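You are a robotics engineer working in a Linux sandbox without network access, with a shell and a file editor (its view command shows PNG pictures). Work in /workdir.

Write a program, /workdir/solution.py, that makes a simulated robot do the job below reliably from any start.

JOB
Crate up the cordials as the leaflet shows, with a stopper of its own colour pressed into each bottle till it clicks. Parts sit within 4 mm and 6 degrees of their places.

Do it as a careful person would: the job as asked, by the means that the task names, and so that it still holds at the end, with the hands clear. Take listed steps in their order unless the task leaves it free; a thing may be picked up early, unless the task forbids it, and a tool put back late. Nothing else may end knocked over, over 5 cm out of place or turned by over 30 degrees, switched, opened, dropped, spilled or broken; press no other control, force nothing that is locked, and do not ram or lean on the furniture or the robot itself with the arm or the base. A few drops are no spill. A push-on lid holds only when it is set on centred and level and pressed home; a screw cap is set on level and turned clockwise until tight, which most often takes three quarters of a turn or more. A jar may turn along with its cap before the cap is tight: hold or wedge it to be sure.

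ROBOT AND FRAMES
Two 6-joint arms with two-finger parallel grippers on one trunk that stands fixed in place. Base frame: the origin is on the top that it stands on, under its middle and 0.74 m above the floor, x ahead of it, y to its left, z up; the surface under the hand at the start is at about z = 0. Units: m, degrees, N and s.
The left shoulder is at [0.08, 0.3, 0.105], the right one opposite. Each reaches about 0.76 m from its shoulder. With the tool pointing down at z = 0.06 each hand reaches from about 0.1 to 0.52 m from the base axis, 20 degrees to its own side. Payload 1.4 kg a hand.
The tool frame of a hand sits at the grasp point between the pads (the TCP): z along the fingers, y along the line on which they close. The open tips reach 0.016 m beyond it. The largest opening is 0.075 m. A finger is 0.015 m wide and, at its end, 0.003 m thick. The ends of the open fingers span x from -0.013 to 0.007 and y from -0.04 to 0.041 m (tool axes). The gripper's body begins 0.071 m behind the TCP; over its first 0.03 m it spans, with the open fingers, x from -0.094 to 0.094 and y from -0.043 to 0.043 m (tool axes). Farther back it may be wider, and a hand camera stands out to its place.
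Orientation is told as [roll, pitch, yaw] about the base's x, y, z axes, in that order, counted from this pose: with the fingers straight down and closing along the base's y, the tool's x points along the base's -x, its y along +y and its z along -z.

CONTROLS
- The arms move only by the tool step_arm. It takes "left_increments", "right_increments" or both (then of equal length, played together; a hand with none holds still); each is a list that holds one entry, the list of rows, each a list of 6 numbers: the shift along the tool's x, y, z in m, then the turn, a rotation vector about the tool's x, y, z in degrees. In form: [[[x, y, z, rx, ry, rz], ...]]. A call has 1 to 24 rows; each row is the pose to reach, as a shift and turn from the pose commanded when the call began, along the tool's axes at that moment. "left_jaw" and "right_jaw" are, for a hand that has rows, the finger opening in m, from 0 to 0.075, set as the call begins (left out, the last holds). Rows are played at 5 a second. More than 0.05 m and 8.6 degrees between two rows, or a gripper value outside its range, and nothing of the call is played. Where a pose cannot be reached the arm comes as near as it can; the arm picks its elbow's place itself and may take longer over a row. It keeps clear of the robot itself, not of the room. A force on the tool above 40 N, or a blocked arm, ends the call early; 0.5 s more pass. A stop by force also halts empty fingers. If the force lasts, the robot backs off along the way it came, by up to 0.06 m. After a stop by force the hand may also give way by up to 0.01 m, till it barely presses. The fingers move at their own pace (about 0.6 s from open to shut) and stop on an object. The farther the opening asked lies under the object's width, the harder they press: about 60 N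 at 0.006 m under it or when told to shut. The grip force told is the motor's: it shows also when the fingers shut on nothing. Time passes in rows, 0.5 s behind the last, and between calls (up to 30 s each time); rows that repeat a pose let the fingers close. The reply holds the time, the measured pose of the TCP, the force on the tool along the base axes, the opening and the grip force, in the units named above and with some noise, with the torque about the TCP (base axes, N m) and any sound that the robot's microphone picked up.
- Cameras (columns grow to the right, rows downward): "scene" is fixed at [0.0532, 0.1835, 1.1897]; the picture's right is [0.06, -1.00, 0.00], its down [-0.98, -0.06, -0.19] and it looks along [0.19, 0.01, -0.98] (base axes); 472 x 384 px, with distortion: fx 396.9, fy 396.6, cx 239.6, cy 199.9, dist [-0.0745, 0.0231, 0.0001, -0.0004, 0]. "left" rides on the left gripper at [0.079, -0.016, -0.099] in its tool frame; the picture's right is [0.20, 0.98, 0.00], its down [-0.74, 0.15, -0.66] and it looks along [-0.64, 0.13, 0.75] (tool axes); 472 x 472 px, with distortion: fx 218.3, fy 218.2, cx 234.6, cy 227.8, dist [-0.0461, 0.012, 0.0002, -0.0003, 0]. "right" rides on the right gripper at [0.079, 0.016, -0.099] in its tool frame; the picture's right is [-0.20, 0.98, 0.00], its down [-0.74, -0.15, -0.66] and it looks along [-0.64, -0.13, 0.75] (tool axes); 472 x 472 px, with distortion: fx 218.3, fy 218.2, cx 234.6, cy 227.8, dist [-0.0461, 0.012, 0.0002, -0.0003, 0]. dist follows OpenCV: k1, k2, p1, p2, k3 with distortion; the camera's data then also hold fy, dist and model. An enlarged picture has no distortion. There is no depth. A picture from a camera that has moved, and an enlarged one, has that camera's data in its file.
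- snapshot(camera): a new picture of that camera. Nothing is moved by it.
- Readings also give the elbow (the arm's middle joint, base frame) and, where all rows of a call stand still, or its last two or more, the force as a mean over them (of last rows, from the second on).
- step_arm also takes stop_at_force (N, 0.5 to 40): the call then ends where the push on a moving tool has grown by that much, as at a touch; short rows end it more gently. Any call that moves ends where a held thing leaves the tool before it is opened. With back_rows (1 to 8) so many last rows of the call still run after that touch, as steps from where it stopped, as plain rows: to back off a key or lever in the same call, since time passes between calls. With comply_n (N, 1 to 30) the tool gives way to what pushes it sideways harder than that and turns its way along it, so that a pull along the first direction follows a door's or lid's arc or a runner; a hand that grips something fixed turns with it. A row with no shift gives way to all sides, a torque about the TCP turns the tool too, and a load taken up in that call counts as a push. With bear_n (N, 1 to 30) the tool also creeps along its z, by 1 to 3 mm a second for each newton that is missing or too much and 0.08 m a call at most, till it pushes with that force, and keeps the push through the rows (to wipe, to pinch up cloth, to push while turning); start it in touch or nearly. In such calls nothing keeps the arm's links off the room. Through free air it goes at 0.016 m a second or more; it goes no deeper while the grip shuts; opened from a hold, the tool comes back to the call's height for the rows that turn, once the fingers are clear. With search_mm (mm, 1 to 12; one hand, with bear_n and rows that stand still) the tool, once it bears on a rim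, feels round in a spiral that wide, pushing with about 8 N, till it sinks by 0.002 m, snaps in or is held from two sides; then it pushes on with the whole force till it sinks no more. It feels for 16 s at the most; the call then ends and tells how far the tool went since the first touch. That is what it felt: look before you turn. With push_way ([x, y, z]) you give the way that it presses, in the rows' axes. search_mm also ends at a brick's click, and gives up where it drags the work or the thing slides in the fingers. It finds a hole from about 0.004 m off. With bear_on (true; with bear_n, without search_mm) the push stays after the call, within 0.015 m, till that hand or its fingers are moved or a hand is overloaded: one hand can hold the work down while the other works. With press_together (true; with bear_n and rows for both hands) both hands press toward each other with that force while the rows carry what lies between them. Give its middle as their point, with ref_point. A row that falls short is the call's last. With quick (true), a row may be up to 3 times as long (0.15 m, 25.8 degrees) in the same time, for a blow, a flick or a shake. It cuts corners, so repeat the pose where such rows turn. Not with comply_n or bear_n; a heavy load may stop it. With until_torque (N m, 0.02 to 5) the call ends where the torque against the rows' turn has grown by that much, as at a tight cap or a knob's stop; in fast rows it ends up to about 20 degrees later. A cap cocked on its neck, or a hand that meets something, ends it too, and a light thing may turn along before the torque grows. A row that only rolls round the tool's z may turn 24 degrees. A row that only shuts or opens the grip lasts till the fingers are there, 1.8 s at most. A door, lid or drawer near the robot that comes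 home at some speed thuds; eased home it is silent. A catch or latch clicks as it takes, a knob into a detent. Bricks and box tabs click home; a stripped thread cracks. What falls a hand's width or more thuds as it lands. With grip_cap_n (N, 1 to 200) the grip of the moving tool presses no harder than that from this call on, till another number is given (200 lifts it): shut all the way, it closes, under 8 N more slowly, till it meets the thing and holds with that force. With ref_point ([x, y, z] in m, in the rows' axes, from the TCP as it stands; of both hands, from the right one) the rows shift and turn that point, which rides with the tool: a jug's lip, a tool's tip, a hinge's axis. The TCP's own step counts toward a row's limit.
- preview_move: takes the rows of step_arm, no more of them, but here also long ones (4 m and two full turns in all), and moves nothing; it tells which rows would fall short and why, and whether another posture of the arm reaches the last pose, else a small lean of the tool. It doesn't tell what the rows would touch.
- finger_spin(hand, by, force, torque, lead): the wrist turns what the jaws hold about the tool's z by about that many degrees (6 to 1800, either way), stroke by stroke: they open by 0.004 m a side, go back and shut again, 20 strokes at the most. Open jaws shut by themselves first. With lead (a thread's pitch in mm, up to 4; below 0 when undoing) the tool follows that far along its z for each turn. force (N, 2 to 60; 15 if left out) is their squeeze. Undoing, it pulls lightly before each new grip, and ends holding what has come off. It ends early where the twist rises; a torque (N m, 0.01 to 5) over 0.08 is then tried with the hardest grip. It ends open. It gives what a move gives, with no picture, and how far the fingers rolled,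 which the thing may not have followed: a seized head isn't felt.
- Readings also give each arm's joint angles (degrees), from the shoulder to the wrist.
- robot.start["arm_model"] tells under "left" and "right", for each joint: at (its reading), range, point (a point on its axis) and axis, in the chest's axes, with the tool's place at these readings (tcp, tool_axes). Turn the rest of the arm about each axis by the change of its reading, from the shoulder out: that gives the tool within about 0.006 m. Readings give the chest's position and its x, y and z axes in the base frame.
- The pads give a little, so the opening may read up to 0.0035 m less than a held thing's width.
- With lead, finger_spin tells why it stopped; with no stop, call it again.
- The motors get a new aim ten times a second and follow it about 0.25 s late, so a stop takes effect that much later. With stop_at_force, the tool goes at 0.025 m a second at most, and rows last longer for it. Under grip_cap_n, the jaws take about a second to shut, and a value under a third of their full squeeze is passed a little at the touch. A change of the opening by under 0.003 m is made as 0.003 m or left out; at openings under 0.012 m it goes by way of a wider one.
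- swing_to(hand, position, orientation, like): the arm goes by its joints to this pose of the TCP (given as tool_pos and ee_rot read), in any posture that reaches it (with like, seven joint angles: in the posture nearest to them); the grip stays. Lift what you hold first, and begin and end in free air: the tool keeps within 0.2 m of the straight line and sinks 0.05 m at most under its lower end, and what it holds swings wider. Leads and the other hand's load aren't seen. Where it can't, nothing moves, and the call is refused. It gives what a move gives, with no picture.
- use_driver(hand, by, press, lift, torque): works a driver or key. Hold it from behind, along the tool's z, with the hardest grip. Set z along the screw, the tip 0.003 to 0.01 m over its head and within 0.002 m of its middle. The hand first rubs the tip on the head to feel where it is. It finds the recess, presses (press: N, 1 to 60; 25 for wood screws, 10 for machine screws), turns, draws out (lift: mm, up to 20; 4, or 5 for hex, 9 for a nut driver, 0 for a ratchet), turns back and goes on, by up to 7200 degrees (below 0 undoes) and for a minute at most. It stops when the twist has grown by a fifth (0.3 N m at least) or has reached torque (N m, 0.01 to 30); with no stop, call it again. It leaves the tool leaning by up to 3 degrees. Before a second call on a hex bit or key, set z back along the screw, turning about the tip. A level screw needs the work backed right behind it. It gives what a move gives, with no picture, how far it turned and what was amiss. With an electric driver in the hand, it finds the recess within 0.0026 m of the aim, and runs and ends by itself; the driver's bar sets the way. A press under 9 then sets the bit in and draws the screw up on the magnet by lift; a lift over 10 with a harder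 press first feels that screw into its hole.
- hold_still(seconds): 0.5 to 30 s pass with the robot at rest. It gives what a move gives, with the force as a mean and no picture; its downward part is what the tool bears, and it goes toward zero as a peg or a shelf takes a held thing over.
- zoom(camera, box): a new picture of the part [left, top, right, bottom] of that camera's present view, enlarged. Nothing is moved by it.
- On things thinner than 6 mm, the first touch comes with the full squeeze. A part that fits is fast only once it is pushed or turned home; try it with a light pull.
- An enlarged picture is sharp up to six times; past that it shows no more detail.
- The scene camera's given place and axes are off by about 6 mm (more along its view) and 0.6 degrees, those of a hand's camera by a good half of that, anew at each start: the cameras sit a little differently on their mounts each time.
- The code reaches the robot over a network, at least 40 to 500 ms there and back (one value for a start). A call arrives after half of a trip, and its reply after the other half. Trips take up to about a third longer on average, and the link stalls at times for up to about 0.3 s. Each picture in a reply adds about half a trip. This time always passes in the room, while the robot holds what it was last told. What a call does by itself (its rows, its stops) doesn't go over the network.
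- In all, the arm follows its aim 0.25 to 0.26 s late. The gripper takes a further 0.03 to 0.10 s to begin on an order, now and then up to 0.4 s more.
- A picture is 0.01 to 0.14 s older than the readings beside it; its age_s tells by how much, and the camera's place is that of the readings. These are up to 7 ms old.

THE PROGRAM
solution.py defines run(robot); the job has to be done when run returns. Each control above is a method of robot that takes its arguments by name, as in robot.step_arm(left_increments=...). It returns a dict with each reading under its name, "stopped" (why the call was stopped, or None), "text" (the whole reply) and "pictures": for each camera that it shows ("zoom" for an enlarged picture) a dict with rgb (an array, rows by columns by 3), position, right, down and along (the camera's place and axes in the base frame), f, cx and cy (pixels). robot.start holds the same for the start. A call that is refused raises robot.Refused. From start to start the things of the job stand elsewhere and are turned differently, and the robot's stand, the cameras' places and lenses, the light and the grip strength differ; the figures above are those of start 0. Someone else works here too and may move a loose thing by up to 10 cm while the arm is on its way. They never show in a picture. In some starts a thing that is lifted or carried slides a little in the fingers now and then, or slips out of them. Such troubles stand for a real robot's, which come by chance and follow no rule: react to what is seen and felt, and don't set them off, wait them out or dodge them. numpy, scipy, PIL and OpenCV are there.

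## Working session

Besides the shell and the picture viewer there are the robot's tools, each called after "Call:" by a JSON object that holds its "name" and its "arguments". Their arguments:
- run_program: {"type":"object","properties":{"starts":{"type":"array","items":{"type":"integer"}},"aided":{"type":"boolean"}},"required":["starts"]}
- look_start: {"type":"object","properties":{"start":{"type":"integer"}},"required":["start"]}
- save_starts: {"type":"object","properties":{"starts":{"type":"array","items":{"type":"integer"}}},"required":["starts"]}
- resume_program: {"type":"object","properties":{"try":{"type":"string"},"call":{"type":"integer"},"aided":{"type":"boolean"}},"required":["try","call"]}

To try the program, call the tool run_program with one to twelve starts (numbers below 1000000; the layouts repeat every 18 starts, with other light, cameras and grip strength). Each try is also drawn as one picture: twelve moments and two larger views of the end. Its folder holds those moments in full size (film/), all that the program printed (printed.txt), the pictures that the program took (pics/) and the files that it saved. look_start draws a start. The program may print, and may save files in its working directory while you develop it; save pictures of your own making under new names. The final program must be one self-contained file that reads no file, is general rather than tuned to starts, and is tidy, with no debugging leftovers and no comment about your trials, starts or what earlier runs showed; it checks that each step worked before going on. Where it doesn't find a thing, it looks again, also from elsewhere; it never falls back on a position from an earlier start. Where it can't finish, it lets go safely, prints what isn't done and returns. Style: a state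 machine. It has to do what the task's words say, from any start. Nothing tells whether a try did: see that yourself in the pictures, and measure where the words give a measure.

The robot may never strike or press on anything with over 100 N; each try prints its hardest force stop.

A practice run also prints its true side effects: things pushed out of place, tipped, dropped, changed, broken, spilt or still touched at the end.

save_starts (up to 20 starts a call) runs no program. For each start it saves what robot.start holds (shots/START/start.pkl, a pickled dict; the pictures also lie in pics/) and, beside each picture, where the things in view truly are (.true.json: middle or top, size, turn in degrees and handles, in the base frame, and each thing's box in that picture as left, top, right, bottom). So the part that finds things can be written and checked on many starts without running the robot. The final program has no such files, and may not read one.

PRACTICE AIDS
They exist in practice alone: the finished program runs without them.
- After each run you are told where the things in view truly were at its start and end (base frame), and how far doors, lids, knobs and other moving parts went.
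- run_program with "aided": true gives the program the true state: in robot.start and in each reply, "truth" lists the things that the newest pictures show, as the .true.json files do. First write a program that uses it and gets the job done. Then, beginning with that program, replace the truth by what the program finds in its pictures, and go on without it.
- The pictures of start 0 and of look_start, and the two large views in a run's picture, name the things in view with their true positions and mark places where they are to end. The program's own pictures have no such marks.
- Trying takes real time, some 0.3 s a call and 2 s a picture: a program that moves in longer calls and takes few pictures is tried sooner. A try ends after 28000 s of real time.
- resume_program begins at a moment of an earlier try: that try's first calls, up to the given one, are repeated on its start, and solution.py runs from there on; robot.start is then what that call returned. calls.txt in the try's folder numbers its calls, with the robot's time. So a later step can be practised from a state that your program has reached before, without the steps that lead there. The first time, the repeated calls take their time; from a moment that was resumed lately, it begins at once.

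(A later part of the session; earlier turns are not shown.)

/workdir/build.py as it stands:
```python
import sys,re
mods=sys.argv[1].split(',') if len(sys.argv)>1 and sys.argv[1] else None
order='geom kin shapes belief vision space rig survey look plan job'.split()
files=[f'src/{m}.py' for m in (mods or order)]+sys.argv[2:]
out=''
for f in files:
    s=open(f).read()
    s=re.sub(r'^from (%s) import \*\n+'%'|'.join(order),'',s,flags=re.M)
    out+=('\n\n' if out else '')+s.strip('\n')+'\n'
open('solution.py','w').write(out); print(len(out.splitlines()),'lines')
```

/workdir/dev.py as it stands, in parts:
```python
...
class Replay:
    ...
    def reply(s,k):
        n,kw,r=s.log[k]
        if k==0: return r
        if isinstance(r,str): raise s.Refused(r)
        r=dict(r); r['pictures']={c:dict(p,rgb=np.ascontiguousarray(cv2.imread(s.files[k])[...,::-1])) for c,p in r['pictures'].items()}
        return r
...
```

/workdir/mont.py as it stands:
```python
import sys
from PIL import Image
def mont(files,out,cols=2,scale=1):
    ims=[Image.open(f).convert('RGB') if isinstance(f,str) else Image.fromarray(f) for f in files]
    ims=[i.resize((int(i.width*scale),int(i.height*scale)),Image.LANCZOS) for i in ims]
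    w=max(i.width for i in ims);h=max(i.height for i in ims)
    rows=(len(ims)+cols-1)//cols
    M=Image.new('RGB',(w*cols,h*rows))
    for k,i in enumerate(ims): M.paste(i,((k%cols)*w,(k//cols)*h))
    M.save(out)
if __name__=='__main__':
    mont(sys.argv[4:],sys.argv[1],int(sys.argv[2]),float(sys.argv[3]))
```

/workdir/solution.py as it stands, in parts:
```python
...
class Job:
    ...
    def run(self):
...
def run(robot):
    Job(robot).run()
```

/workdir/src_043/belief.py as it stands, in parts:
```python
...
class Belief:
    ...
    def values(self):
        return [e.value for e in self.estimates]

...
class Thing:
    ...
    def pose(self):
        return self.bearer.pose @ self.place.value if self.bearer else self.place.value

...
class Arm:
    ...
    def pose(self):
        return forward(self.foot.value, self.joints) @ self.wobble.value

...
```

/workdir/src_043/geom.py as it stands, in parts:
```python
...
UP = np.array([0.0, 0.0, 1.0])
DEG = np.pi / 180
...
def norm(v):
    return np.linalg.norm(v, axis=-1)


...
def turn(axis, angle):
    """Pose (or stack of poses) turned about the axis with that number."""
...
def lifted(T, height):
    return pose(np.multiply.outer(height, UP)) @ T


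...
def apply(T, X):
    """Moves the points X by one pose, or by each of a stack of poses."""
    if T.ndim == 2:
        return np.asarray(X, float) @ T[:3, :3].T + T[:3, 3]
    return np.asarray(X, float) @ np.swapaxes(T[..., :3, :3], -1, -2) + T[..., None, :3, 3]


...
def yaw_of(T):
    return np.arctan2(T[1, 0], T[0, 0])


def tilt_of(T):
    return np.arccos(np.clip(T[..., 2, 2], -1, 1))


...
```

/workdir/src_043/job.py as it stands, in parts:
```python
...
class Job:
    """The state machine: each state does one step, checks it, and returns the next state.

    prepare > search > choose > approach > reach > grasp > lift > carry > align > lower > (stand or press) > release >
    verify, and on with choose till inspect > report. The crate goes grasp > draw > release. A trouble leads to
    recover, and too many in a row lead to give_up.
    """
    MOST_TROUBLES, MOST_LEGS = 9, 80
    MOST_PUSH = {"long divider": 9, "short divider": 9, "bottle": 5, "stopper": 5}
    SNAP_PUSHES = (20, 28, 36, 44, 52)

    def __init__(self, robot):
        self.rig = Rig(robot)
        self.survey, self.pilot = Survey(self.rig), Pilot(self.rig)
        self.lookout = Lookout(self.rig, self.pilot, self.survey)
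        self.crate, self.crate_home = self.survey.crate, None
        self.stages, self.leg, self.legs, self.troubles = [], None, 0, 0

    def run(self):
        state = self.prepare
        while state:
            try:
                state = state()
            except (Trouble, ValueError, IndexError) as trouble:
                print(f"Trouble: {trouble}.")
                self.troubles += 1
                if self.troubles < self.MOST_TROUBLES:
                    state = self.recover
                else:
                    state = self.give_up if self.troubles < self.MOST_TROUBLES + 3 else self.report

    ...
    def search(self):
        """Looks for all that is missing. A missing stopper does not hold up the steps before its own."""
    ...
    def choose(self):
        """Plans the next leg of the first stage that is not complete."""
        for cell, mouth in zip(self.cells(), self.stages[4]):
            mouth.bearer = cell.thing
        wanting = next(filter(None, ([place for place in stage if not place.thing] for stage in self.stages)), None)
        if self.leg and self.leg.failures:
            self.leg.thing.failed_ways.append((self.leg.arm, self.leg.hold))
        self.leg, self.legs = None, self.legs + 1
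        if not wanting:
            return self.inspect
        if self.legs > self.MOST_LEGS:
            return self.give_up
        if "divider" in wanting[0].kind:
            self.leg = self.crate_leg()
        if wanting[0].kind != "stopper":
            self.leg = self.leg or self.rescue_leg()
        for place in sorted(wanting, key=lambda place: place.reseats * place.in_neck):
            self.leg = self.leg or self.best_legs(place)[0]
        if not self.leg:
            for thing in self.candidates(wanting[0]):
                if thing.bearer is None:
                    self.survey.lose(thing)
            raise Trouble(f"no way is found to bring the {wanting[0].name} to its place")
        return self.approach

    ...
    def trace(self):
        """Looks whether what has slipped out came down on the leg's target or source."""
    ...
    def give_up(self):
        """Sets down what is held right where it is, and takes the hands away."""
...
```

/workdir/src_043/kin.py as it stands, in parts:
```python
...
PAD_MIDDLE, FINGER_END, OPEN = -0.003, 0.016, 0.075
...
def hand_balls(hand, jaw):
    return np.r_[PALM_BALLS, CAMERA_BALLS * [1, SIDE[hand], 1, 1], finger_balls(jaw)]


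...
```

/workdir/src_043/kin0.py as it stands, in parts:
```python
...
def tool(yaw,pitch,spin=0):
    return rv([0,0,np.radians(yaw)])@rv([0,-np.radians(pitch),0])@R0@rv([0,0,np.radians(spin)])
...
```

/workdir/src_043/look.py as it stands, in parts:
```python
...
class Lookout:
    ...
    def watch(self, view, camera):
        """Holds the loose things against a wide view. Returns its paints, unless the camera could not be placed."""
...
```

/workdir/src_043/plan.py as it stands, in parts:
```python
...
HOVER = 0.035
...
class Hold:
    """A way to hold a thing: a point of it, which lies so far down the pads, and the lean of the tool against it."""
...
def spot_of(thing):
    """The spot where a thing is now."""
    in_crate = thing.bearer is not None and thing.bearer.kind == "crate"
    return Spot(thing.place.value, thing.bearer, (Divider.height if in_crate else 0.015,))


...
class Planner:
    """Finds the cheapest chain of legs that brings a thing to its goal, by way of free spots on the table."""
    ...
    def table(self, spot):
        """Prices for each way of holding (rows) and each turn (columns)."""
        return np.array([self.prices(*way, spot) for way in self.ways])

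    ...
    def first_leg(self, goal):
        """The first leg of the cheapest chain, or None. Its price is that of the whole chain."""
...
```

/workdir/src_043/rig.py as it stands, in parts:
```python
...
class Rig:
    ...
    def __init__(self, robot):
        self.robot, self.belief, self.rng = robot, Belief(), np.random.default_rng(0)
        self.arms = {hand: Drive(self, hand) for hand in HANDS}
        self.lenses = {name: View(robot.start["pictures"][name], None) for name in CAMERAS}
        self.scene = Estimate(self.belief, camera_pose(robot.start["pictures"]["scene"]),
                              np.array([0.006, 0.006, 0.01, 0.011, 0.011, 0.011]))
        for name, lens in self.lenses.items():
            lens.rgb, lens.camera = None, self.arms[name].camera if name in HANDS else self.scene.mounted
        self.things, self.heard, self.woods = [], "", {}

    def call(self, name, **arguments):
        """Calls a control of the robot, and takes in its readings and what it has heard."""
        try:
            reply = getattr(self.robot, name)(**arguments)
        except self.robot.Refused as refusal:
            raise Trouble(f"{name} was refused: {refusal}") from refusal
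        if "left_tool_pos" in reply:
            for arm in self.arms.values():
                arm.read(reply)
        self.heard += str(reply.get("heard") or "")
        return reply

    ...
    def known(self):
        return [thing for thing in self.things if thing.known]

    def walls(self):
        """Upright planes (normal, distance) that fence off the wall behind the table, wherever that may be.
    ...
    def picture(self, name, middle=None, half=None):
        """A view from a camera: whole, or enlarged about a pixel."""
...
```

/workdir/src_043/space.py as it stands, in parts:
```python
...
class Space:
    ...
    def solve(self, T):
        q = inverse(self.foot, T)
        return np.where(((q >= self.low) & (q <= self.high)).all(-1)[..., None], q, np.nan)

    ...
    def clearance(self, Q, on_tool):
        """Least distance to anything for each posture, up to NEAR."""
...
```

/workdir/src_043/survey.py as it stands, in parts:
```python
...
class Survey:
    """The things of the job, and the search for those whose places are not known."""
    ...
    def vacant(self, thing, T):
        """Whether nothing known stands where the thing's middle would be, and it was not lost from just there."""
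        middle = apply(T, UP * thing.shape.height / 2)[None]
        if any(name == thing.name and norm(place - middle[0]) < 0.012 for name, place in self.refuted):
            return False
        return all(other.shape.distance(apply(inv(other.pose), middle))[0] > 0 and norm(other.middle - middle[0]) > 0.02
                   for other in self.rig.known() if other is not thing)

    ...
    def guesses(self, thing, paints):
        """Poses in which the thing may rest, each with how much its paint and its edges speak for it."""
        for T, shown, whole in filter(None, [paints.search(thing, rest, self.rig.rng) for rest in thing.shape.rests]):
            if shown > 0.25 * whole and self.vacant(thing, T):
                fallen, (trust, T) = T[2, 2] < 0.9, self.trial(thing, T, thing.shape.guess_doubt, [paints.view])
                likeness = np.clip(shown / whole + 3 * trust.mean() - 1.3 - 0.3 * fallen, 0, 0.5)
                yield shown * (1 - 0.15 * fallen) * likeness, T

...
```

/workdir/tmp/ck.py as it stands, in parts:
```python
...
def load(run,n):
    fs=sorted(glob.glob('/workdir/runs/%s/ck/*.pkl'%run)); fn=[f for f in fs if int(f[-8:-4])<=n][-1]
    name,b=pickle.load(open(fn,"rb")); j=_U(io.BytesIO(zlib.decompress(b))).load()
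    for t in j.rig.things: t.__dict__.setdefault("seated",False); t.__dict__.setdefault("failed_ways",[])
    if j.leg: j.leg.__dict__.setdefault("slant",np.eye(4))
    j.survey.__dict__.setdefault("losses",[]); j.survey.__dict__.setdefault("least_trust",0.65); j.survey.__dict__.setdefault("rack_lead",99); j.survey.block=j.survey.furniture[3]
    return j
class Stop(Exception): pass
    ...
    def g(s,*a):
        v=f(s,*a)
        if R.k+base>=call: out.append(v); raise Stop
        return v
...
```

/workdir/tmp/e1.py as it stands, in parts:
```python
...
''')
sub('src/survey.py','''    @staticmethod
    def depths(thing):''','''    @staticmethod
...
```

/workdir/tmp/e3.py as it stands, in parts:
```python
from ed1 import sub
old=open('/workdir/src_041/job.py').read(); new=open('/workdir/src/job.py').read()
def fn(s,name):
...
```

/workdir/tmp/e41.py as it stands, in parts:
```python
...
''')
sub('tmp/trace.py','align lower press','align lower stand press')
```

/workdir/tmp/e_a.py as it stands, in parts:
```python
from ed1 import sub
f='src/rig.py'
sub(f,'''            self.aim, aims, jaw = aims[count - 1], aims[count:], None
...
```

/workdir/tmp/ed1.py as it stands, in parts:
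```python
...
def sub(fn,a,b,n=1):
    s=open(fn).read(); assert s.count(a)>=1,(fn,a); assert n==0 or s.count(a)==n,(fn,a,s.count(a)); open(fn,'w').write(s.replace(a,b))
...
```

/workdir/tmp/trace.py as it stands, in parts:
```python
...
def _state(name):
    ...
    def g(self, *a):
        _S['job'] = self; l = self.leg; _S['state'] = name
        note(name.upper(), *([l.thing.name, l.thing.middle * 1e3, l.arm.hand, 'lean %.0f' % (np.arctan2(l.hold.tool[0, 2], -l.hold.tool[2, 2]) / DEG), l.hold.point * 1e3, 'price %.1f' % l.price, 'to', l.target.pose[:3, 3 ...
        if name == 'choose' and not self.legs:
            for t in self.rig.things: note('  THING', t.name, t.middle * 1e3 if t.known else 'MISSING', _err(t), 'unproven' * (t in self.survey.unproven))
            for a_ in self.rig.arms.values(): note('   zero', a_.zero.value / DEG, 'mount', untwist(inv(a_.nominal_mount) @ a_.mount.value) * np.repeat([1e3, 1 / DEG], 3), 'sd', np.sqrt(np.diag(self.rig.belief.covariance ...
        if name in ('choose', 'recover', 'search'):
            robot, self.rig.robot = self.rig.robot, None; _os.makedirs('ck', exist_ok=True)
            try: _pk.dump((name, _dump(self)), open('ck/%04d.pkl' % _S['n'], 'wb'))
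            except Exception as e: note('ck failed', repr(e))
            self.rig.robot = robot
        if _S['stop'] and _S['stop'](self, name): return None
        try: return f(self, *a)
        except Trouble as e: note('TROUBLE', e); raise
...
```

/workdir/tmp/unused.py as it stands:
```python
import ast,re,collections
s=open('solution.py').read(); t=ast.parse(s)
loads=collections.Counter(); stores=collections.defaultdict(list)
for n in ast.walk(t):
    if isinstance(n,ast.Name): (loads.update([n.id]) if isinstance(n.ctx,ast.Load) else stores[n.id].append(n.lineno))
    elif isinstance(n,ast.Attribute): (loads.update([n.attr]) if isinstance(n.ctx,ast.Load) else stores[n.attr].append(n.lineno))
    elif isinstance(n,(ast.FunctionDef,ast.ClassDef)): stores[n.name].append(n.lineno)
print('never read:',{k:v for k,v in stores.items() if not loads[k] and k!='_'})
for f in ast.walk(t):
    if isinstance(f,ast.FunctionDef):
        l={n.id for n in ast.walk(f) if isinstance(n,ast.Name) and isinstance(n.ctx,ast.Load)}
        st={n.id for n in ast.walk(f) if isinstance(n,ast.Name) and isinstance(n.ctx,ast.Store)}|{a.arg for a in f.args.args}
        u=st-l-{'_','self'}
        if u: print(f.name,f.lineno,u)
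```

```bash
cd /workdir && grep -n "while " solution.py; cat tmp/ck.py
```

```text
1196:        while len(aims):
1237:        """Goes along a path of true postures, gently at both ends, while the downward push changes to a new value."""
1792:        while True:
1866:        while (arm_balls(link_frames(space.foot, path[-1]), arm.on_tool())[BASE_COUNT:] @ [0, 0, 1, -1]).min() < height:
2436:        while state:
2873:            while arm.load and not arm.lost_load and (arm.pose - wanted)[2, 3] < 0.007:
import sys,os,io,zlib,glob; sys.path.insert(0,'/workdir')
from dev import *
import job as J
from job import *
np.set_printoptions(precision=3,suppress=True,linewidth=190)
class _U(pickle.Unpickler):
    def persistent_load(s,n): return getattr(J,n)
def load(run,n):
    fs=sorted(glob.glob('/workdir/runs/%s/ck/*.pkl'%run)); fn=[f for f in fs if int(f[-8:-4])<=n][-1]
    name,b=pickle.load(open(fn,"rb")); j=_U(io.BytesIO(zlib.decompress(b))).load()
    for t in j.rig.things: t.__dict__.setdefault("seated",False); t.__dict__.setdefault("failed_ways",[])
    if j.leg: j.leg.__dict__.setdefault("slant",np.eye(4))
    j.survey.__dict__.setdefault("losses",[]); j.survey.__dict__.setdefault("least_trust",0.65); j.survey.__dict__.setdefault("rack_lead",99); j.survey.block=j.survey.furniture[3]
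    return j
class Stop(Exception): pass
DOUBT=Stopper.size_doubt
def replay_to(run,ck_run,n,call,base=0):
    """Replays from a checkpoint till the look that ends at this call. Returns the job, and the views of that look."""
    j=load(ck_run,n); R=Replay(run); R.k=n-base; j.rig.robot=R; f=Lookout.close_views; out=[]
    def g(s,*a):
        v=f(s,*a)
        if R.k+base>=call: out.append(v); raise Stop
        return v
    Lookout.close_views=g
    name=pickle.load(open('/workdir/runs/%s/ck/%04d.pkl'%(ck_run,n),'rb'))[0]; state=getattr(j,name)
    try:
        while True: state=state()
    except Stop: pass
    finally: Lookout.close_views=f
    return j,out[0]
```

```bash
cd /workdir && ls runs/043_start276/pics | sort -n | tail -6; cat runs/043_start276/pics/$(ls runs/043_start276/pics | sort -n | grep json | tail -1) | head -c 700; echo; cat dev.py | head -60
```

```text
1165_right.json
1165_right.png
1167_right.json
1167_right.png
1170_right.json
1170_right.png
{"position": [0.3851, -0.0652, 0.4145], "right": [0.8031, 0.3235, 0.5004], "down": [0.3945, -0.918, -0.0397], "along": [0.4465, 0.2293, -0.8649], "f": 218.3, "cx": 234.6, "cy": 227.8, "fy": 218.2, "dist": [-0.0461, 0.012, 0.0002, -0.0003, 0], "model": "radial", "age_s": 0.043}
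import sys;sys.path.insert(0,'/workdir/src')
import numpy as np, cv2, pickle, json, glob
from scipy.spatial.transform import Rotation as Rot
from mont import mont
np.set_printoptions(precision=4,suppress=True,linewidth=170)
def camR(p):
    R=np.array([p['right'],p['down'],p['along']]).T
    u,_,vt=np.linalg.svd(R); return u@vt
def proj(p,X,R=None,t=None):
    R=camR(p) if R is None else R; t=np.array(p['position']) if t is None else t
    Y=(np.atleast_2d(X)-t)@R
    z=np.maximum(Y[:,2],1e-3);x=Y[:,0]/z;y=Y[:,1]/z
    if p.get('dist') is not None:
        k1,k2,p1,p2,_=p['dist']; r2=np.minimum(x*x+y*y,3); d=1+k1*r2+k2*r2*r2
        x,y=x*d+2*p1*x*y+p2*(r2+2*x*x),y*d+p1*(r2+2*y*y)+2*p2*x*y
    return np.c_[p['f']*x+p['cx'],p.get('fy',p['f'])*y+p['cy']]
def Rz(d):
    return Rot.from_euler('z',d,degrees=True).as_matrix()
def box_edges(c,size,yaw):
    s=np.array(size)/2; V=np.array([[i,j,k] for i in(-1,1) for j in(-1,1) for k in(-1,1)])*s
    V=V@Rz(yaw).T+c
    return [(V[a],V[b]) for a in range(8) for b in range(a) if bin(a^b).count('1')==1]
def draw(img,p,segs,col=(0,255,0),R=None,t=None,sc=1):
    for a,b in segs:
        X=a+np.linspace(0,1,12)[:,None]*(b-a)
        uv=(proj(p,X,R,t)+0.5)*sc-0.5
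        if np.abs(uv).max()<5000: cv2.polylines(img,[np.round(uv*16).astype(np.int32)],False,col,1,cv2.LINE_AA,4)
def circle(c,r,n=16):
    a=np.linspace(0,2*np.pi,n+1); P=np.c_[r*np.cos(a),r*np.sin(a),0*a]+c
    return list(zip(P[:-1],P[1:]))
def truth(i):
    T={}
    for c in ['scene','left','right']:
        for x in json.load(open(f'/workdir/shots/{i}/pics/000_{c}.true.json'))['things']:
            T[(x['name'],tuple(x['centre']))]=x
    return list(T.values())
def truth_segs(T):
    S=[]
    for x in T:
        c=np.array(x['centre'])
        if 'stopper' in x['name']: S+=circle([c[0],c[1],0.029],0.015)
        elif 'bottle' in x['name']: S+=circle([c[0],c[1],0.165],0.013)+circle([c[0],c[1],0.0],0.026)
        elif 'leaf' not in x['name']: S+=box_edges(c,x['size'],x['yaw'])
    return S
def pics(run):
    log=pickle.load(open(glob.glob(f'/workdir/runs/{run}')[0]+'/log.pkl','rb')); out=[]; last=log[0][2]
    for n,kw,r in log:
        if 'left_tool_pos' in r: last=r
        if n=='start': continue
        for k,p in r['pictures'].items():
            p=dict(p); p['cam']=kw.get('camera',k); p['r']=last; p['zoom']=k=='zoom'; out.append(p)
    return log,out
def overlay(view,outlines,sc=2,r=1.0):
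    from geom import inv
    im=cv2.resize(view.rgb,None,fx=sc,fy=sc,interpolation=cv2.INTER_CUBIC)
    C,J=view.camera()
    for o in outlines:
        o.linearise(C,J); o.match(1)
        for u,t in zip((o.uv+.5)*sc-.5,o.trust):
            cv2.circle(im,tuple(np.round(u*16).astype(int)),int(16*r),(0,255,0) if t>.4 else (0,80,255),-1,cv2.LINE_AA,4)
```

```bash
cd /workdir && sed -n '/^class Stopper/,/^class /p' src/shapes.py | head -70; cat src/space.py
```

```text
class Stopper(Turned):
    mass, plug, size_doubt = 0.008, 0.015, 0.04
    rests = (np.eye(4), tipped(0.0145, 90, 0.015), tipped(0.0145, 64, 0.013), tipped(0.0145, 180, 0.0145))

    def __init__(self, flavour):
        profile = [(0, 0, "plug"), (0.007, 0, "plug"), (0.0092, 0.0025, "plug"), (0.0092, 0.0146, "colour"),
                   (0.015, 0.0146, "colour"), (0.015, 0.027, "colour"), (0.013, 0.029, "colour"),
                   (0.007, 0.029, "colour"), (0, 0.029, None)]
        hulls = [[(0.007, 0), (0.0092, 0.0025), (0.0092, 0.015)], [(0.015, 0.015), (0.015, 0.027), (0.013, 0.029)]]
        super().__init__(profile, hulls, HUES[flavour])
        head = circle(0.008, 0.022, np.arange(6) * np.pi / 3)
        self.balls = np.r_[[(0, 0, 0.009, 0.009)], np.c_[head, np.full(6, 0.007)]]

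    def halts(self, uprightness=-1):
        """No hold turns it from its head quite on to its side, so it is laid down aslant and tips by itself."""
        return super().halts(uprightness) + (() if uprightness > -0.9 else (tipped(0.0145, 105, 0.0177), self.rests[3]))
from vision import *

# ---------------------------------------------------------------- free space and routes

LEVERS = np.array([0.55, 0.55, 0.45, 0.27, 0.22, 0.16])
LINK_COUNT = sum(len(balls) for balls in LINK_BALLS)
FIXED_COUNT = len(LINK_BALLS[0]) + 1
BASE_COUNT = len(LINK_BALLS[0]) + len(LINK_BALLS[1])


def travel(change):
    """Roughly how far the hand goes for a change of the joint angles."""
    return norm(change * LEVERS)


def ball_gaps(a, b):
    """Least gap of each of the balls a to any of the balls b."""
    squares = (a[..., :3] ** 2).sum(-1)[..., None] + (b[..., :3] ** 2).sum(-1)[..., None, :]
    squares = squares - 2 * a[..., :3] @ np.swapaxes(b[..., :3], -1, -2)
    return (np.sqrt(np.maximum(squares, 0)) - b[..., None, :, 3]).min(-1) - a[..., 3]


class Space:
    """Where one arm can go among the things and the rest of the robot. Postures are true joint angles."""
    NEAR, LINK_SLACK, ROBOT_SLACK, WRIST_AHEAD = 0.03, 0.005, 0.01, 0.06
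    LOW_MARGINS = np.radians([1.5, 1.5, 12, 1.5, 1.5, 1.5])  # a nearly straight elbow can't be steered

    def __init__(self, arm, things, robot_balls, walls, floor=0.0):
        self.foot, self.robot_balls, self.walls, self.floor = arm.foot.value, robot_balls, walls, floor
        error = np.abs(arm.joints - arm.reading)  # the limits hold both for the readings and for the true angles
        self.low, self.high = LOWEST + error + self.LOW_MARGINS, HIGHEST - error - 1.5 * DEG
        self.obstacles = [(t.shape, t.pose) for t in things]

    def solve(self, T):
        q = inverse(self.foot, T)
        return np.where(((q >= self.low) & (q <= self.high)).all(-1)[..., None], q, np.nan)

    def slack(self, q):
        """Angle left to the nearest joint limit."""
        return np.minimum(q - self.low, self.high - q).min(-1)

    def clearance(self, Q, on_tool):
        """Least distance to anything for each posture, up to NEAR."""
        if len(Q) > 400:
            return np.concatenate([self.clearance(Q[k:k + 400], on_tool) for k in range(0, len(Q), 400)])
        frames = link_frames(self.foot, Q)
        balls = arm_balls(frames, on_tool)
        balls[:, :LINK_COUNT, 3] += self.LINK_SLACK
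        wrist_ahead = ((frames[:, 4, :3, 3] - frames[:, 0, :3, 3]) * frames[:, 0, :3, 0]).sum(1)
        least = np.minimum(wrist_ahead - self.WRIST_AHEAD, self.NEAR)
        moving = balls[:, BASE_COUNT:]
        least = np.minimum(least, (moving[..., 2] - moving[..., 3]).min(1) - self.floor)
        for *normal, distance in self.walls:
            least = np.minimum(least, distance - (moving @ [*normal, 1]).max(1))
        bulky = balls[:, np.r_[np.ones(LINK_COUNT, bool), (on_tool[:, 3] > 0.008) | (np.arange(len(on_tool)) % 4 == 0)]]
        to_robot = ball_gaps(bulky[:, LINK_COUNT:], balls[:, :BASE_COUNT]).min(1)
        balls, bulky = balls[:, FIXED_COUNT:], bulky[:, FIXED_COUNT:]
        lowest, highest = bulky[..., :3].min((0, 1)) - 0.16, bulky[..., :3].max((0, 1)) + 0.16
        near = ((self.robot_balls[:, :3] > lowest) & (self.robot_balls[:, :3] < highest)).all(1)
        if near.any():
            to_robot = np.minimum(to_robot, ball_gaps(bulky, self.robot_balls[near]).min(1) - self.ROBOT_SLACK)
        least = np.minimum(least, np.maximum(to_robot, to_robot / 4 + 0.003))  # the slack may be used up at need
        owner, flat = np.repeat(np.arange(len(Q)), balls.shape[1]), balls.reshape(-1, 4)
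        low = flat[:, 2] - flat[:, 3] < Leaflet.height + self.NEAR
        owner, (x, y, z, radius) = owner[low], flat[low].T.copy()
        for shape, T in self.obstacles:
            mx, my, mz = apply(T, UP * shape.height / 2)
            squares = (x - mx) ** 2 + (y - my) ** 2 + (z - mz) ** 2
            near = np.flatnonzero(squares < (radius + shape.radius + self.NEAR) ** 2)
            if len(near):
                local = apply(inv(T), np.c_[x[near], y[near], z[near]])
                np.minimum.at(least, owner[near], shape.distance(local) - radius[near])
        return least


class Router:
    """Finds a route between two postures (RRT-connect). It may be as tight near its ends as the ends are."""

    def __init__(self, space, on_tool, rng, upright, margin):
        self.space, self.on_tool, self.rng, self.upright, self.margin = space, on_tool, rng, upright, margin

    def free(self, Q):
        tool = forward(self.space.foot, Q)
        needed = np.full(len(Q), self.margin)
        for place, room in self.ends:
            needed = np.minimum(needed, room - 0.001 + 0.2 * np.maximum(norm(tool[:, :3, 3] - place) - 0.005, 0))
        free = self.space.clearance(Q, self.on_tool) >= needed
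        return free if self.upright is None else free & (tool[:, 2, :3] @ self.upright > np.cos(20 * DEG))

    def advance(self, a, b):
        """The farthest free posture on the line from a to b, and whether that is b."""
        Q = np.linspace(a, b, int(travel(b - a) / 0.012) + 2)[1:]
        free = self.free(Q)
        if free.all():
            return b, True
        return (Q[free.argmin() - 2] if free.argmin() > 1 else None), False

    def waypoints(self, start, goal):
        """Free postures at random, with the tool turned much as it is at either end."""
        n, ends = 500, forward(self.space.foot, np.array([start, goal]))
        T = ends[self.rng.integers(2, size=n)]
        places = ends[0, :3, 3] + self.rng.random((n, 1)) * (ends[1, :3, 3] - ends[0, :3, 3])
        places = np.where(self.rng.random((n, 1)) < 0.5, places, T[:, :3, 3])
        places += self.rng.normal(size=(n, 3)) * self.rng.uniform(0.01, 0.14, (n, 1)) + UP * 0.04
        T = pose(places) @ turn(2, self.rng.normal(size=n) * 0.5) @ pose(R=T[:, :3, :3])
        Q = self.space.solve(T @ turn(1, self.rng.normal(size=n) * (0.35 if self.upright is None else 0.12)))
        Q = Q[~np.isnan(Q[:, 0])]
        return Q[self.free(Q)] if len(Q) else Q

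    def route(self, start, goal, effort):
        ends = np.array([start, goal])
        self.ends = list(zip(forward(self.space.foot, ends)[:, :3, 3], self.space.clearance(ends, self.on_tool)))
        if self.advance(start, goal)[1]:
            return ends
        trees, pool = ([[start]], [[goal]]), []
        for attempt in range(effort):
            pool = pool or list(self.waypoints(start, goal)[:60]) or [(start + goal) / 2]
            near = self.grow(trees[attempt % 2], pool.pop())
            far = self.grow(trees[1 - attempt % 2], near[-1]) if near else None
            if far and np.array_equal(far[-1], near[-1]):
                path = near + far[-2::-1]
                return self.shorten(path[::-1] if attempt % 2 else path)
        return None

    def grow(self, tree, target):
        """A tree is a list of branches, each from the root on. Returns the new branch toward the target."""
        branch = tree[travel(np.array([b[-1] for b in tree]) - target).argmin()]
        reached = self.advance(branch[-1], target)[0]
        if reached is None:
            return None
        tree.append(branch + [reached])
        return tree[-1]

    def shorten(self, path):
        for _ in range(25):
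            if len(path) < 3:
                break
            i, j = np.sort(self.rng.choice(len(path) - 1, 2, replace=False))
            a, b = (path[k] + max(0, min(1, self.rng.uniform(-0.3, 1.3))) * (path[k + 1] - path[k]) for k in (i, j))
            if self.advance(a, b)[1]:
                path = path[:i + 1] + [a, b] + path[j + 1:]
                path = [q for k, q in enumerate(path) if k == 0 or travel(q - path[k - 1]) > 1e-9]
```

```bash
cd /workdir && cat > tmp/t120.py <<'E'
from ck import *
import signal, time
from PIL import Image
j=load('043_start276',1050); rig,sv=j.rig,j.survey
p=json.load(open('runs/043_start276/pics/1170_right.json')); p['rgb']=np.array(Image.open('runs/043_start276/pics/1170_right.png').convert('RGB'))
class R:
    Refused=RuntimeError
    def snapshot(s,camera): return {'pictures':{camera:p}}
rig.robot=R()
th=[t for t in sv.stoppers if not t.found]; print([t.name for t in th], sv.refuted)
for extra in ([(.5356,.2998,.0145),(.5771,.2967,.0151)],[(.5356,.2998,.0145)],[]):
  for seed in range(3):
    j=load('043_start276',1050); rig,sv=j.rig,j.survey; rig.robot=R(); rig.rng=np.random.default_rng(seed)
    sv.refuted+=[('apple stopper',np.array(e)) for e in extra]
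    n=[0]; g=Survey.guesses
    def gg(s,*a):
        n[0]+=1
        if n[0]>40: raise Stop
        return g(s,*a)
    Survey.guesses=gg
    paints=j.lookout.watch(rig.picture('right'),'right')
    try: sv.search(paints); print(len(extra),seed,'ended after',n[0],[t.middle for t in sv.stoppers if t.bearer is None and t.found])
    except Stop: print(len(extra),seed,'STILL LOOPING after 40 rounds')
    Survey.guesses=g
E
timeout 500 ./py tmp/t120.py
```

```text
['apple stopper'] [('apple stopper', array([0.564, 0.291, 0.015]))]
2 0 STILL LOOPING after 40 rounds
2 1 STILL LOOPING after 40 rounds
2 2 STILL LOOPING after 40 rounds
1 0 STILL LOOPING after 40 rounds
1 1 STILL LOOPING after 40 rounds
1 2 STILL LOOPING after 40 rounds
0 0 STILL LOOPING after 40 rounds
0 1 STILL LOOPING after 40 rounds
0 2 STILL LOOPING after 40 rounds
```

```bash
cd /workdir && cat > tmp/e4.py <<'E'
from ed1 import sub
sub('src/survey.py','yield shown * (1 - 0.15 * fallen) * likeness, T','yield shown * (1 - 0.15 * fallen) * likeness * self.vacant(thing, T), T')
sub('src/survey.py','        while True:\n            wanted','        for _ in range(3 * len(things)):\n            wanted')
sub('src/rig.py','self.things, self.heard, self.woods = [], "", {}','self.things, self.heard, self.woods, self.time = [], "", {}, 0.0')
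sub('src/rig.py','''        self.heard += str''','''        self.time = reply.get("time_s", self.time)
        self.heard += str''')
f='src/job.py'
sub(f,'MOST_TROUBLES, MOST_LEGS = 9, 80','MOST_TROUBLES, MOST_TIME = 9, 4200')
sub(f,'self.stages, self.leg, self.legs, self.troubles = [], None, 0, 0','self.stages, self.leg, self.troubles = [], None, 0')
sub(f,'''            try:
                state = state()
''','''            if self.rig.time > self.MOST_TIME and state not in (self.inspect, self.report):
                state = self.give_up
            try:
                state = state()
''')
sub(f,'self.leg, self.legs = None, self.legs + 1','self.leg = None')
sub(f,'''        if self.legs > self.MOST_LEGS:
            return self.give_up
''','')
sub(f,'recover, and too many in a row lead to give_up.','recover. Too many in a row, or too much time, lead to give_up.')
sub('tmp/trace.py',"if name == 'choose' and not self.legs:","if name == 'choose' and not _S.setdefault('shown', 0):\n            _S['shown'] = 1")
sub('tmp/ck.py','    if j.leg: j.leg','    j.rig.__dict__.setdefault("time",0.0)\n    if j.leg: j.leg')
E
./py tmp/e4.py && timeout 300 ./py tmp/t120.py | head -4; cat > tmp/t121.py <<'E'
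from ck import *
j=load('043_start276',743); rig=j.rig
th=[t for t in j.survey.stoppers if t.flavour=='apple' and t.bearer is None][0]; print(th.middle, tilt_of(th.pose)/DEG)
for a in rig.arms.values(): print(a.hand,a.foot.value[:3,3])
print(rig.walls()); print([(t.name,t.middle) for t in rig.known() if norm(t.middle-th.middle)<0.22 and t is not th])
P=Planner(rig,th); S=P.table(spot_of(th))
def lean(h): return round(np.arctan2(h.tool[0,2],-h.tool[2,2])/DEG)
print('start',[(a.hand[0],lean(h),round(s.min(),1)) for (a,h),s in zip(P.ways,S) if np.isfinite(s).any()])
goal=[p for p in j.stages[4] if p.flavour=='apple' and not p.thing][0]
G=P.table(goal); print('goal',[(a.hand[0],lean(h),round(s.min(),1)) for (a,h),s in zip(P.ways,G) if np.isfinite(s).any()])
print(P.first_leg(goal))
# without things / walls
for what in ('walls','things','both'):
    P=Planner(rig,th)
    for sp in P.spaces.values():
        if what!='things': sp.walls=[]
        if what!='walls': sp.obstacles=[]
    S=P.table(spot_of(th)); print(what,[(a.hand[0],lean(h),round(s.min(),1)) for (a,h),s in zip(P.ways,S) if np.isfinite(s).any()])
E
timeout 300 ./py tmp/t121.py
```

```text
['apple stopper'] [('apple stopper', array([0.564, 0.291, 0.015]))]
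2 0 ended after 1 []
2 1 ended after 1 []
2 2 ended after 1 []
[0.578 0.296 0.014] 175.9580310400712
left [0.054 0.3   0.   ]
right [ 0.057 -0.3    0.   ]
[[1.    0.    0.    0.774]]
[('crate', array([0.403, 0.204, 0.037])), ('long divider', array([0.403, 0.204, 0.051])), ('short divider', array([0.402, 0.233, 0.051])), ('short divider', array([0.404, 0.174, 0.051])), ('plum bottle', array([0.429, 0.263, 0.09 ])), ('apple bottle', array([0.431, 0.206, 0.09 ]))]
start []
goal [('l', -40, np.float64(2.9)), ('l', -25, np.float64(3.0)), ('l', 20, np.float64(1.5)), ('l', 28, np.float64(0.1)), ('l', 36, np.float64(0.1)), ('l', 44, np.float64(0.1)), ('l', 52, np.float64(0.2)), ('l', 60, np.float64(3.2)), ('l', -55, np.float64(3.9)), ('l', 70, np.float64(3.4)), ('l', 80, np.float64(3.5)), ('l', 90, np.float64(3.4)), ('r', 52, np.float64(1.8)), ('r', 60, np.float64(3.5)), ('r', 70, np.float64(4.4)), ('r', 80, np.float64(4.5)), ('r', 90, np.float64(4.9))]
None
walls []
things [('l', -135, np.float64(2.1)), ('l', -155, np.float64(2.2)), ('l', 155, np.float64(2.8))]
both [('l', -135, np.float64(2.1)), ('l', -155, np.float64(2.2)), ('l', 155, np.float64(2.8))]
```

```bash
cd /workdir && cat > tmp/t122.py <<'E'
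from ck import *
j=load('043_start276',743); rig=j.rig
th=[t for t in j.survey.stoppers if t.flavour=='apple' and t.bearer is None][0]
P=Planner(rig,th); spot=spot_of(th)
def lean(h): return round(np.arctan2(h.tool[0,2],-h.tool[2,2])/DEG)
for T in (spot.pose, pose(th.middle*[1,1,0])@th.shape.rests[3]):
  print('tilt',tilt_of(T)/DEG, 'mid z',apply(T,UP*.0145)[2])
  for arm,hold in P.ways:
    space=P.spaces[arm]; tools=T@turn(2,P.spins)@hold.tool
    Q=space.solve(lifted(tools[:,None],np.array([0,.3,1])*HOVER)); ok=~np.isnan(Q).any((1,2))
    if ok.any() and abs(lean(hold))>=90:
        room=space.clearance(Q[ok].reshape(-1,6),hand_balls(arm.hand,hold.opening)).reshape(-1,3).min(1); k=room.argmax(); q=Q[ok][k,:1]
        obs=space.obstacles; worst=[]
        for o,t in zip(obs,P.others):
            space.obstacles=[o]; worst.append((round(space.clearance(q,hand_balls(arm.hand,hold.opening))[0]*1e3,1),t.name))
        space.obstacles=[]; base=space.clearance(q,hand_balls(arm.hand,hold.opening))[0]; space.obstacles=obs
        print(arm.hand,lean(hold),ok.sum(),'room %.1f'%(room.max()*1e3),min(worst),'bare %.1f'%(base*1e3))
E
timeout 300 ./py tmp/t122.py
```

```text
tilt 175.9580310400712 mid z 0.014350036028937694
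left -110 13 room -53.1 (np.float64(-53.1), 'apple bottle') bare -53.1
left -122 16 room -13.0 (np.float64(-13.0), 'apple bottle') bare -13.0
left -135 16 room -5.1 (np.float64(-5.1), 'leaflet') bare 2.9
left -155 14 room -15.1 (np.float64(-15.1), 'leaflet') bare 2.2
left 115 2 room -54.5 (np.float64(-54.5), 'apple bottle') bare -54.5
left 128 5 room -25.9 (np.float64(-25.9), 'apple bottle') bare -25.9
left 140 5 room -6.3 (np.float64(-6.3), 'apple bottle') bare -6.3
left 155 5 room -0.6 (np.float64(-0.6), 'leaflet') bare 2.6
tilt 180.0 mid z 0.0145
left -110 13 room -57.6 (np.float64(-57.6), 'apple bottle') bare -57.6
left -122 15 room -19.1 (np.float64(-19.1), 'apple bottle') bare -19.1
left -135 15 room -3.2 (np.float64(-3.2), 'leaflet') bare 4.9
left -155 11 room -14.7 (np.float64(-14.7), 'leaflet') bare 4.4
left 115 4 room -54.9 (np.float64(-54.9), 'apple bottle') bare -54.9
left 128 4 room -26.6 (np.float64(-26.6), 'apple bottle') bare -26.6
left 140 4 room -7.1 (np.float64(-7.1), 'apple bottle') bare -7.1
left 155 4 room -3.2 (np.float64(-3.2), 'leaflet') bare 4.4
```

```bash
cd /workdir && cat > tmp/t123.py <<'E'
from ck import *
j=load('043_start276',743); rig=j.rig
th=[t for t in j.survey.stoppers if t.flavour=='apple' and t.bearer is None][0]
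P=Planner(rig,th); spot=spot_of(th); arm=rig.arms['left']; space=P.spaces[arm]
print(j.survey.leaflet.middle, yaw_of(j.survey.leaflet.pose)/DEG)
for T in (spot.pose, pose(th.middle*[1,1,0])@th.shape.rests[3]):
  out=[]
  for lean in list(range(130,180,5))+list(range(-180,-125,5)):
    beyond = 0.007 * abs(np.cos(lean * DEG)) + 0.01 * abs(np.sin(lean * DEG))
    hold=Hold((0,0,0.026-beyond),FINGER_END-0.007,lean,0.03,0.011)
    tools=T@turn(2,P.spins)@hold.tool
    Q=space.solve(lifted(tools[:,None],np.array([0,.3,1])*HOVER)); ok=~np.isnan(Q).any((1,2))
    if ok.any():
        room=space.clearance(Q[ok].reshape(-1,6),hand_balls(arm.hand,hold.opening)).reshape(-1,3).min(1); out.append((lean,round(float(room.max())*1e3,1)))
  print(out)
E
timeout 300 ./py tmp/t123.py; grep -l "held thing left" runs/0{3,4}*/log.txt | while read f; do grep -A3 "held thing left" $f | grep -o "LOST [a-z]* [a-z]*" | cut -d' ' -f3; done | sort | uniq -c; ls -d runs/0{3,4}*_start* | wc -l
```

```text
[0.638 0.523 0.133] -0.2561389935367019
[(130, -22.6), (135, -14.5), (140, -6.3), (145, -0.8), (150, -0.7), (155, -0.6), (160, -0.4), (165, -0.2), (170, -4.5), (175, -5.2), (-165, -33.5), (-160, -21.8), (-155, -15.1), (-150, -12.8), (-145, -9.4), (-140, -8.1), (-135, -5.1), (-130, -0.6)]
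[(130, -23.4), (135, -15.2), (140, -7.1), (145, -3.3), (150, -3.3), (155, -3.2), (160, -3.1), (165, -7.0), (170, -6.8), (-160, -20.2), (-155, -14.7), (-150, -11.8), (-145, -7.4), (-140, -7.1), (-135, -3.2), (-130, -3.0)]
      9 bottle
      1 divider
88
```

```bash
cd /workdir && sed -n '/class Replay/,/^def \|^class /p' dev.py | head -30; cat tmp/recorder.py | head -30; ./py build.py; awk 'length>120' solution.py; ./py tmp/unused.py; sed -n '/^class Job/,/# -- getting to know/p' solution.py
```

```text
class Replay:
    class Refused(Exception): pass
    def __init__(s,run,strict=True):
        s.dir=sorted(glob.glob(f'/workdir/runs/{run}'))[-1]; s.log=pickle.load(open(s.dir+'/rec.pkl','rb')); s.start=s.log[0][2]; s.k=0; s.strict=strict
        import os
        fs=sorted((f for f in glob.glob(s.dir+'/pics/*.png') if not os.path.basename(f).startswith('000_')),key=lambda f:int(os.path.basename(f).split('_')[0]))
        ks=[k for k,l in enumerate(s.log) if k and not isinstance(l[2],str) and l[2]['pictures']]; s.files=dict(zip(ks,fs[max(len(fs)-len(ks),0):]))
    def reply(s,k):
        n,kw,r=s.log[k]
        if k==0: return r
        if isinstance(r,str): raise s.Refused(r)
        r=dict(r); r['pictures']={c:dict(p,rgb=np.ascontiguousarray(cv2.imread(s.files[k])[...,::-1])) for c,p in r['pictures'].items()}
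        return r
    def __getattr__(s,name):
        def f(**kw):
            s.k+=1
            if s.k>=len(s.log): raise SystemExit('end of log')
            if s.log[s.k][0]!=name or kw.get('camera')!=s.log[s.k][1].get('camera'): raise SystemExit(f'diverged at {s.k}: {name} vs {s.log[s.k][0]}')
            return s.reply(s.k)
        return f


# ---- dev recorder
import pickle as _pickle, time as _time, traceback as _tb
class _Rec:
    def __init__(s, robot):
        s._r = robot; s.start = robot.start; s.Refused = robot.Refused; s.log = [('start', {}, robot.start)]
    def __getattr__(s, name):
        def f(**kw):
            try: r = getattr(s._r, name)(**kw)
            except s.Refused as e:
                s.log.append((name, kw, str(e))); raise
            c = dict(r); c['pictures'] = {k: {a: b for a, b in p.items() if a != 'rgb'} for k, p in r.get('pictures', {}).items()}
            s.log.append((name, kw, c)); return r
        return f
_run = run
def run(robot):
    r = _Rec(robot); t = _time.process_time()
    try: _run(r)
    except Exception as e: print('CRASH', repr(e), [(f.name, f.lineno) for f in _tb.extract_tb(e.__traceback__) if f.name not in ('g', 'f', 'run')])
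    finally:
        _pickle.dump(r.log, open('rec.pkl', 'wb')); print('calls', len(r.log), 'cpu %.0f' % (_time.process_time() - t))
2890 lines
never read: {}
marks 339 {'step'}
edges 343 {'eye'}
edges 456 {'eye'}
class Job:
    """The state machine: each state does one step, checks it, and returns the next state.

    prepare > search > choose > approach > reach > grasp > lift > carry > align > lower > (stand or press) > release >
    verify, and on with choose till inspect > report. The crate goes grasp > draw > release. A trouble leads to
    recover. Too many in a row, or too much time, lead to give_up.
    """
    MOST_TROUBLES, MOST_TIME = 9, 4200
    MOST_PUSH = {"long divider": 9, "short divider": 9, "bottle": 5, "stopper": 5}
    SNAP_PUSHES = (20, 28, 36, 44, 52)

    def __init__(self, robot):
        self.rig = Rig(robot)
        self.survey, self.pilot = Survey(self.rig), Pilot(self.rig)
        self.lookout = Lookout(self.rig, self.pilot, self.survey)
        self.crate, self.crate_home = self.survey.crate, None
        self.stages, self.leg, self.troubles = [], None, 0

    def run(self):
        state = self.prepare
        while state:
            if self.rig.time > self.MOST_TIME and state not in (self.inspect, self.report):
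                state = self.give_up
            try:
                state = state()
            except (Trouble, ValueError, IndexError) as trouble:
                print(f"Trouble: {trouble}.")
                self.troubles += 1
                if self.troubles < self.MOST_TROUBLES:
                    state = self.recover
                else:
                    state = self.give_up if self.troubles < self.MOST_TROUBLES + 3 else self.report

    # -- getting to know the table
```

```bash
cd /workdir && cat > tmp/t124.py <<'E'
import sys; sys.path.insert(0,'/workdir')
from dev import Replay
import importlib.util
spec=importlib.util.spec_from_file_location('sol','/workdir/solution.py'); m=importlib.util.module_from_spec(spec); spec.loader.exec_module(m)
R=Replay(sys.argv[1])
try: m.run(R)
except SystemExit as e: print('exit',e)
print(sys.argv[1],'calls',R.k,'of',len(R.log)-1)
E
(timeout 400 ./py tmp/t124.py 043_start277 & timeout 400 ./py tmp/t124.py 043_start275; wait)
```

```text
The crate is packed and all bottles are stoppered.
043_start277 calls 815 of 815
Trouble: the rhubarb stopper is not where it was.
The crate is packed and all bottles are stoppered.
043_start275 calls 947 of 947
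```

```bash
cd /workdir && cp -r src src_044 && cp solution.py tmp/final_044.py && grep -c "dev trace\|_Rec" solution.py; md5sum solution.py
```

```text
0
209d7d8449e31ec3b5266578bbfabd07  solution.py
```

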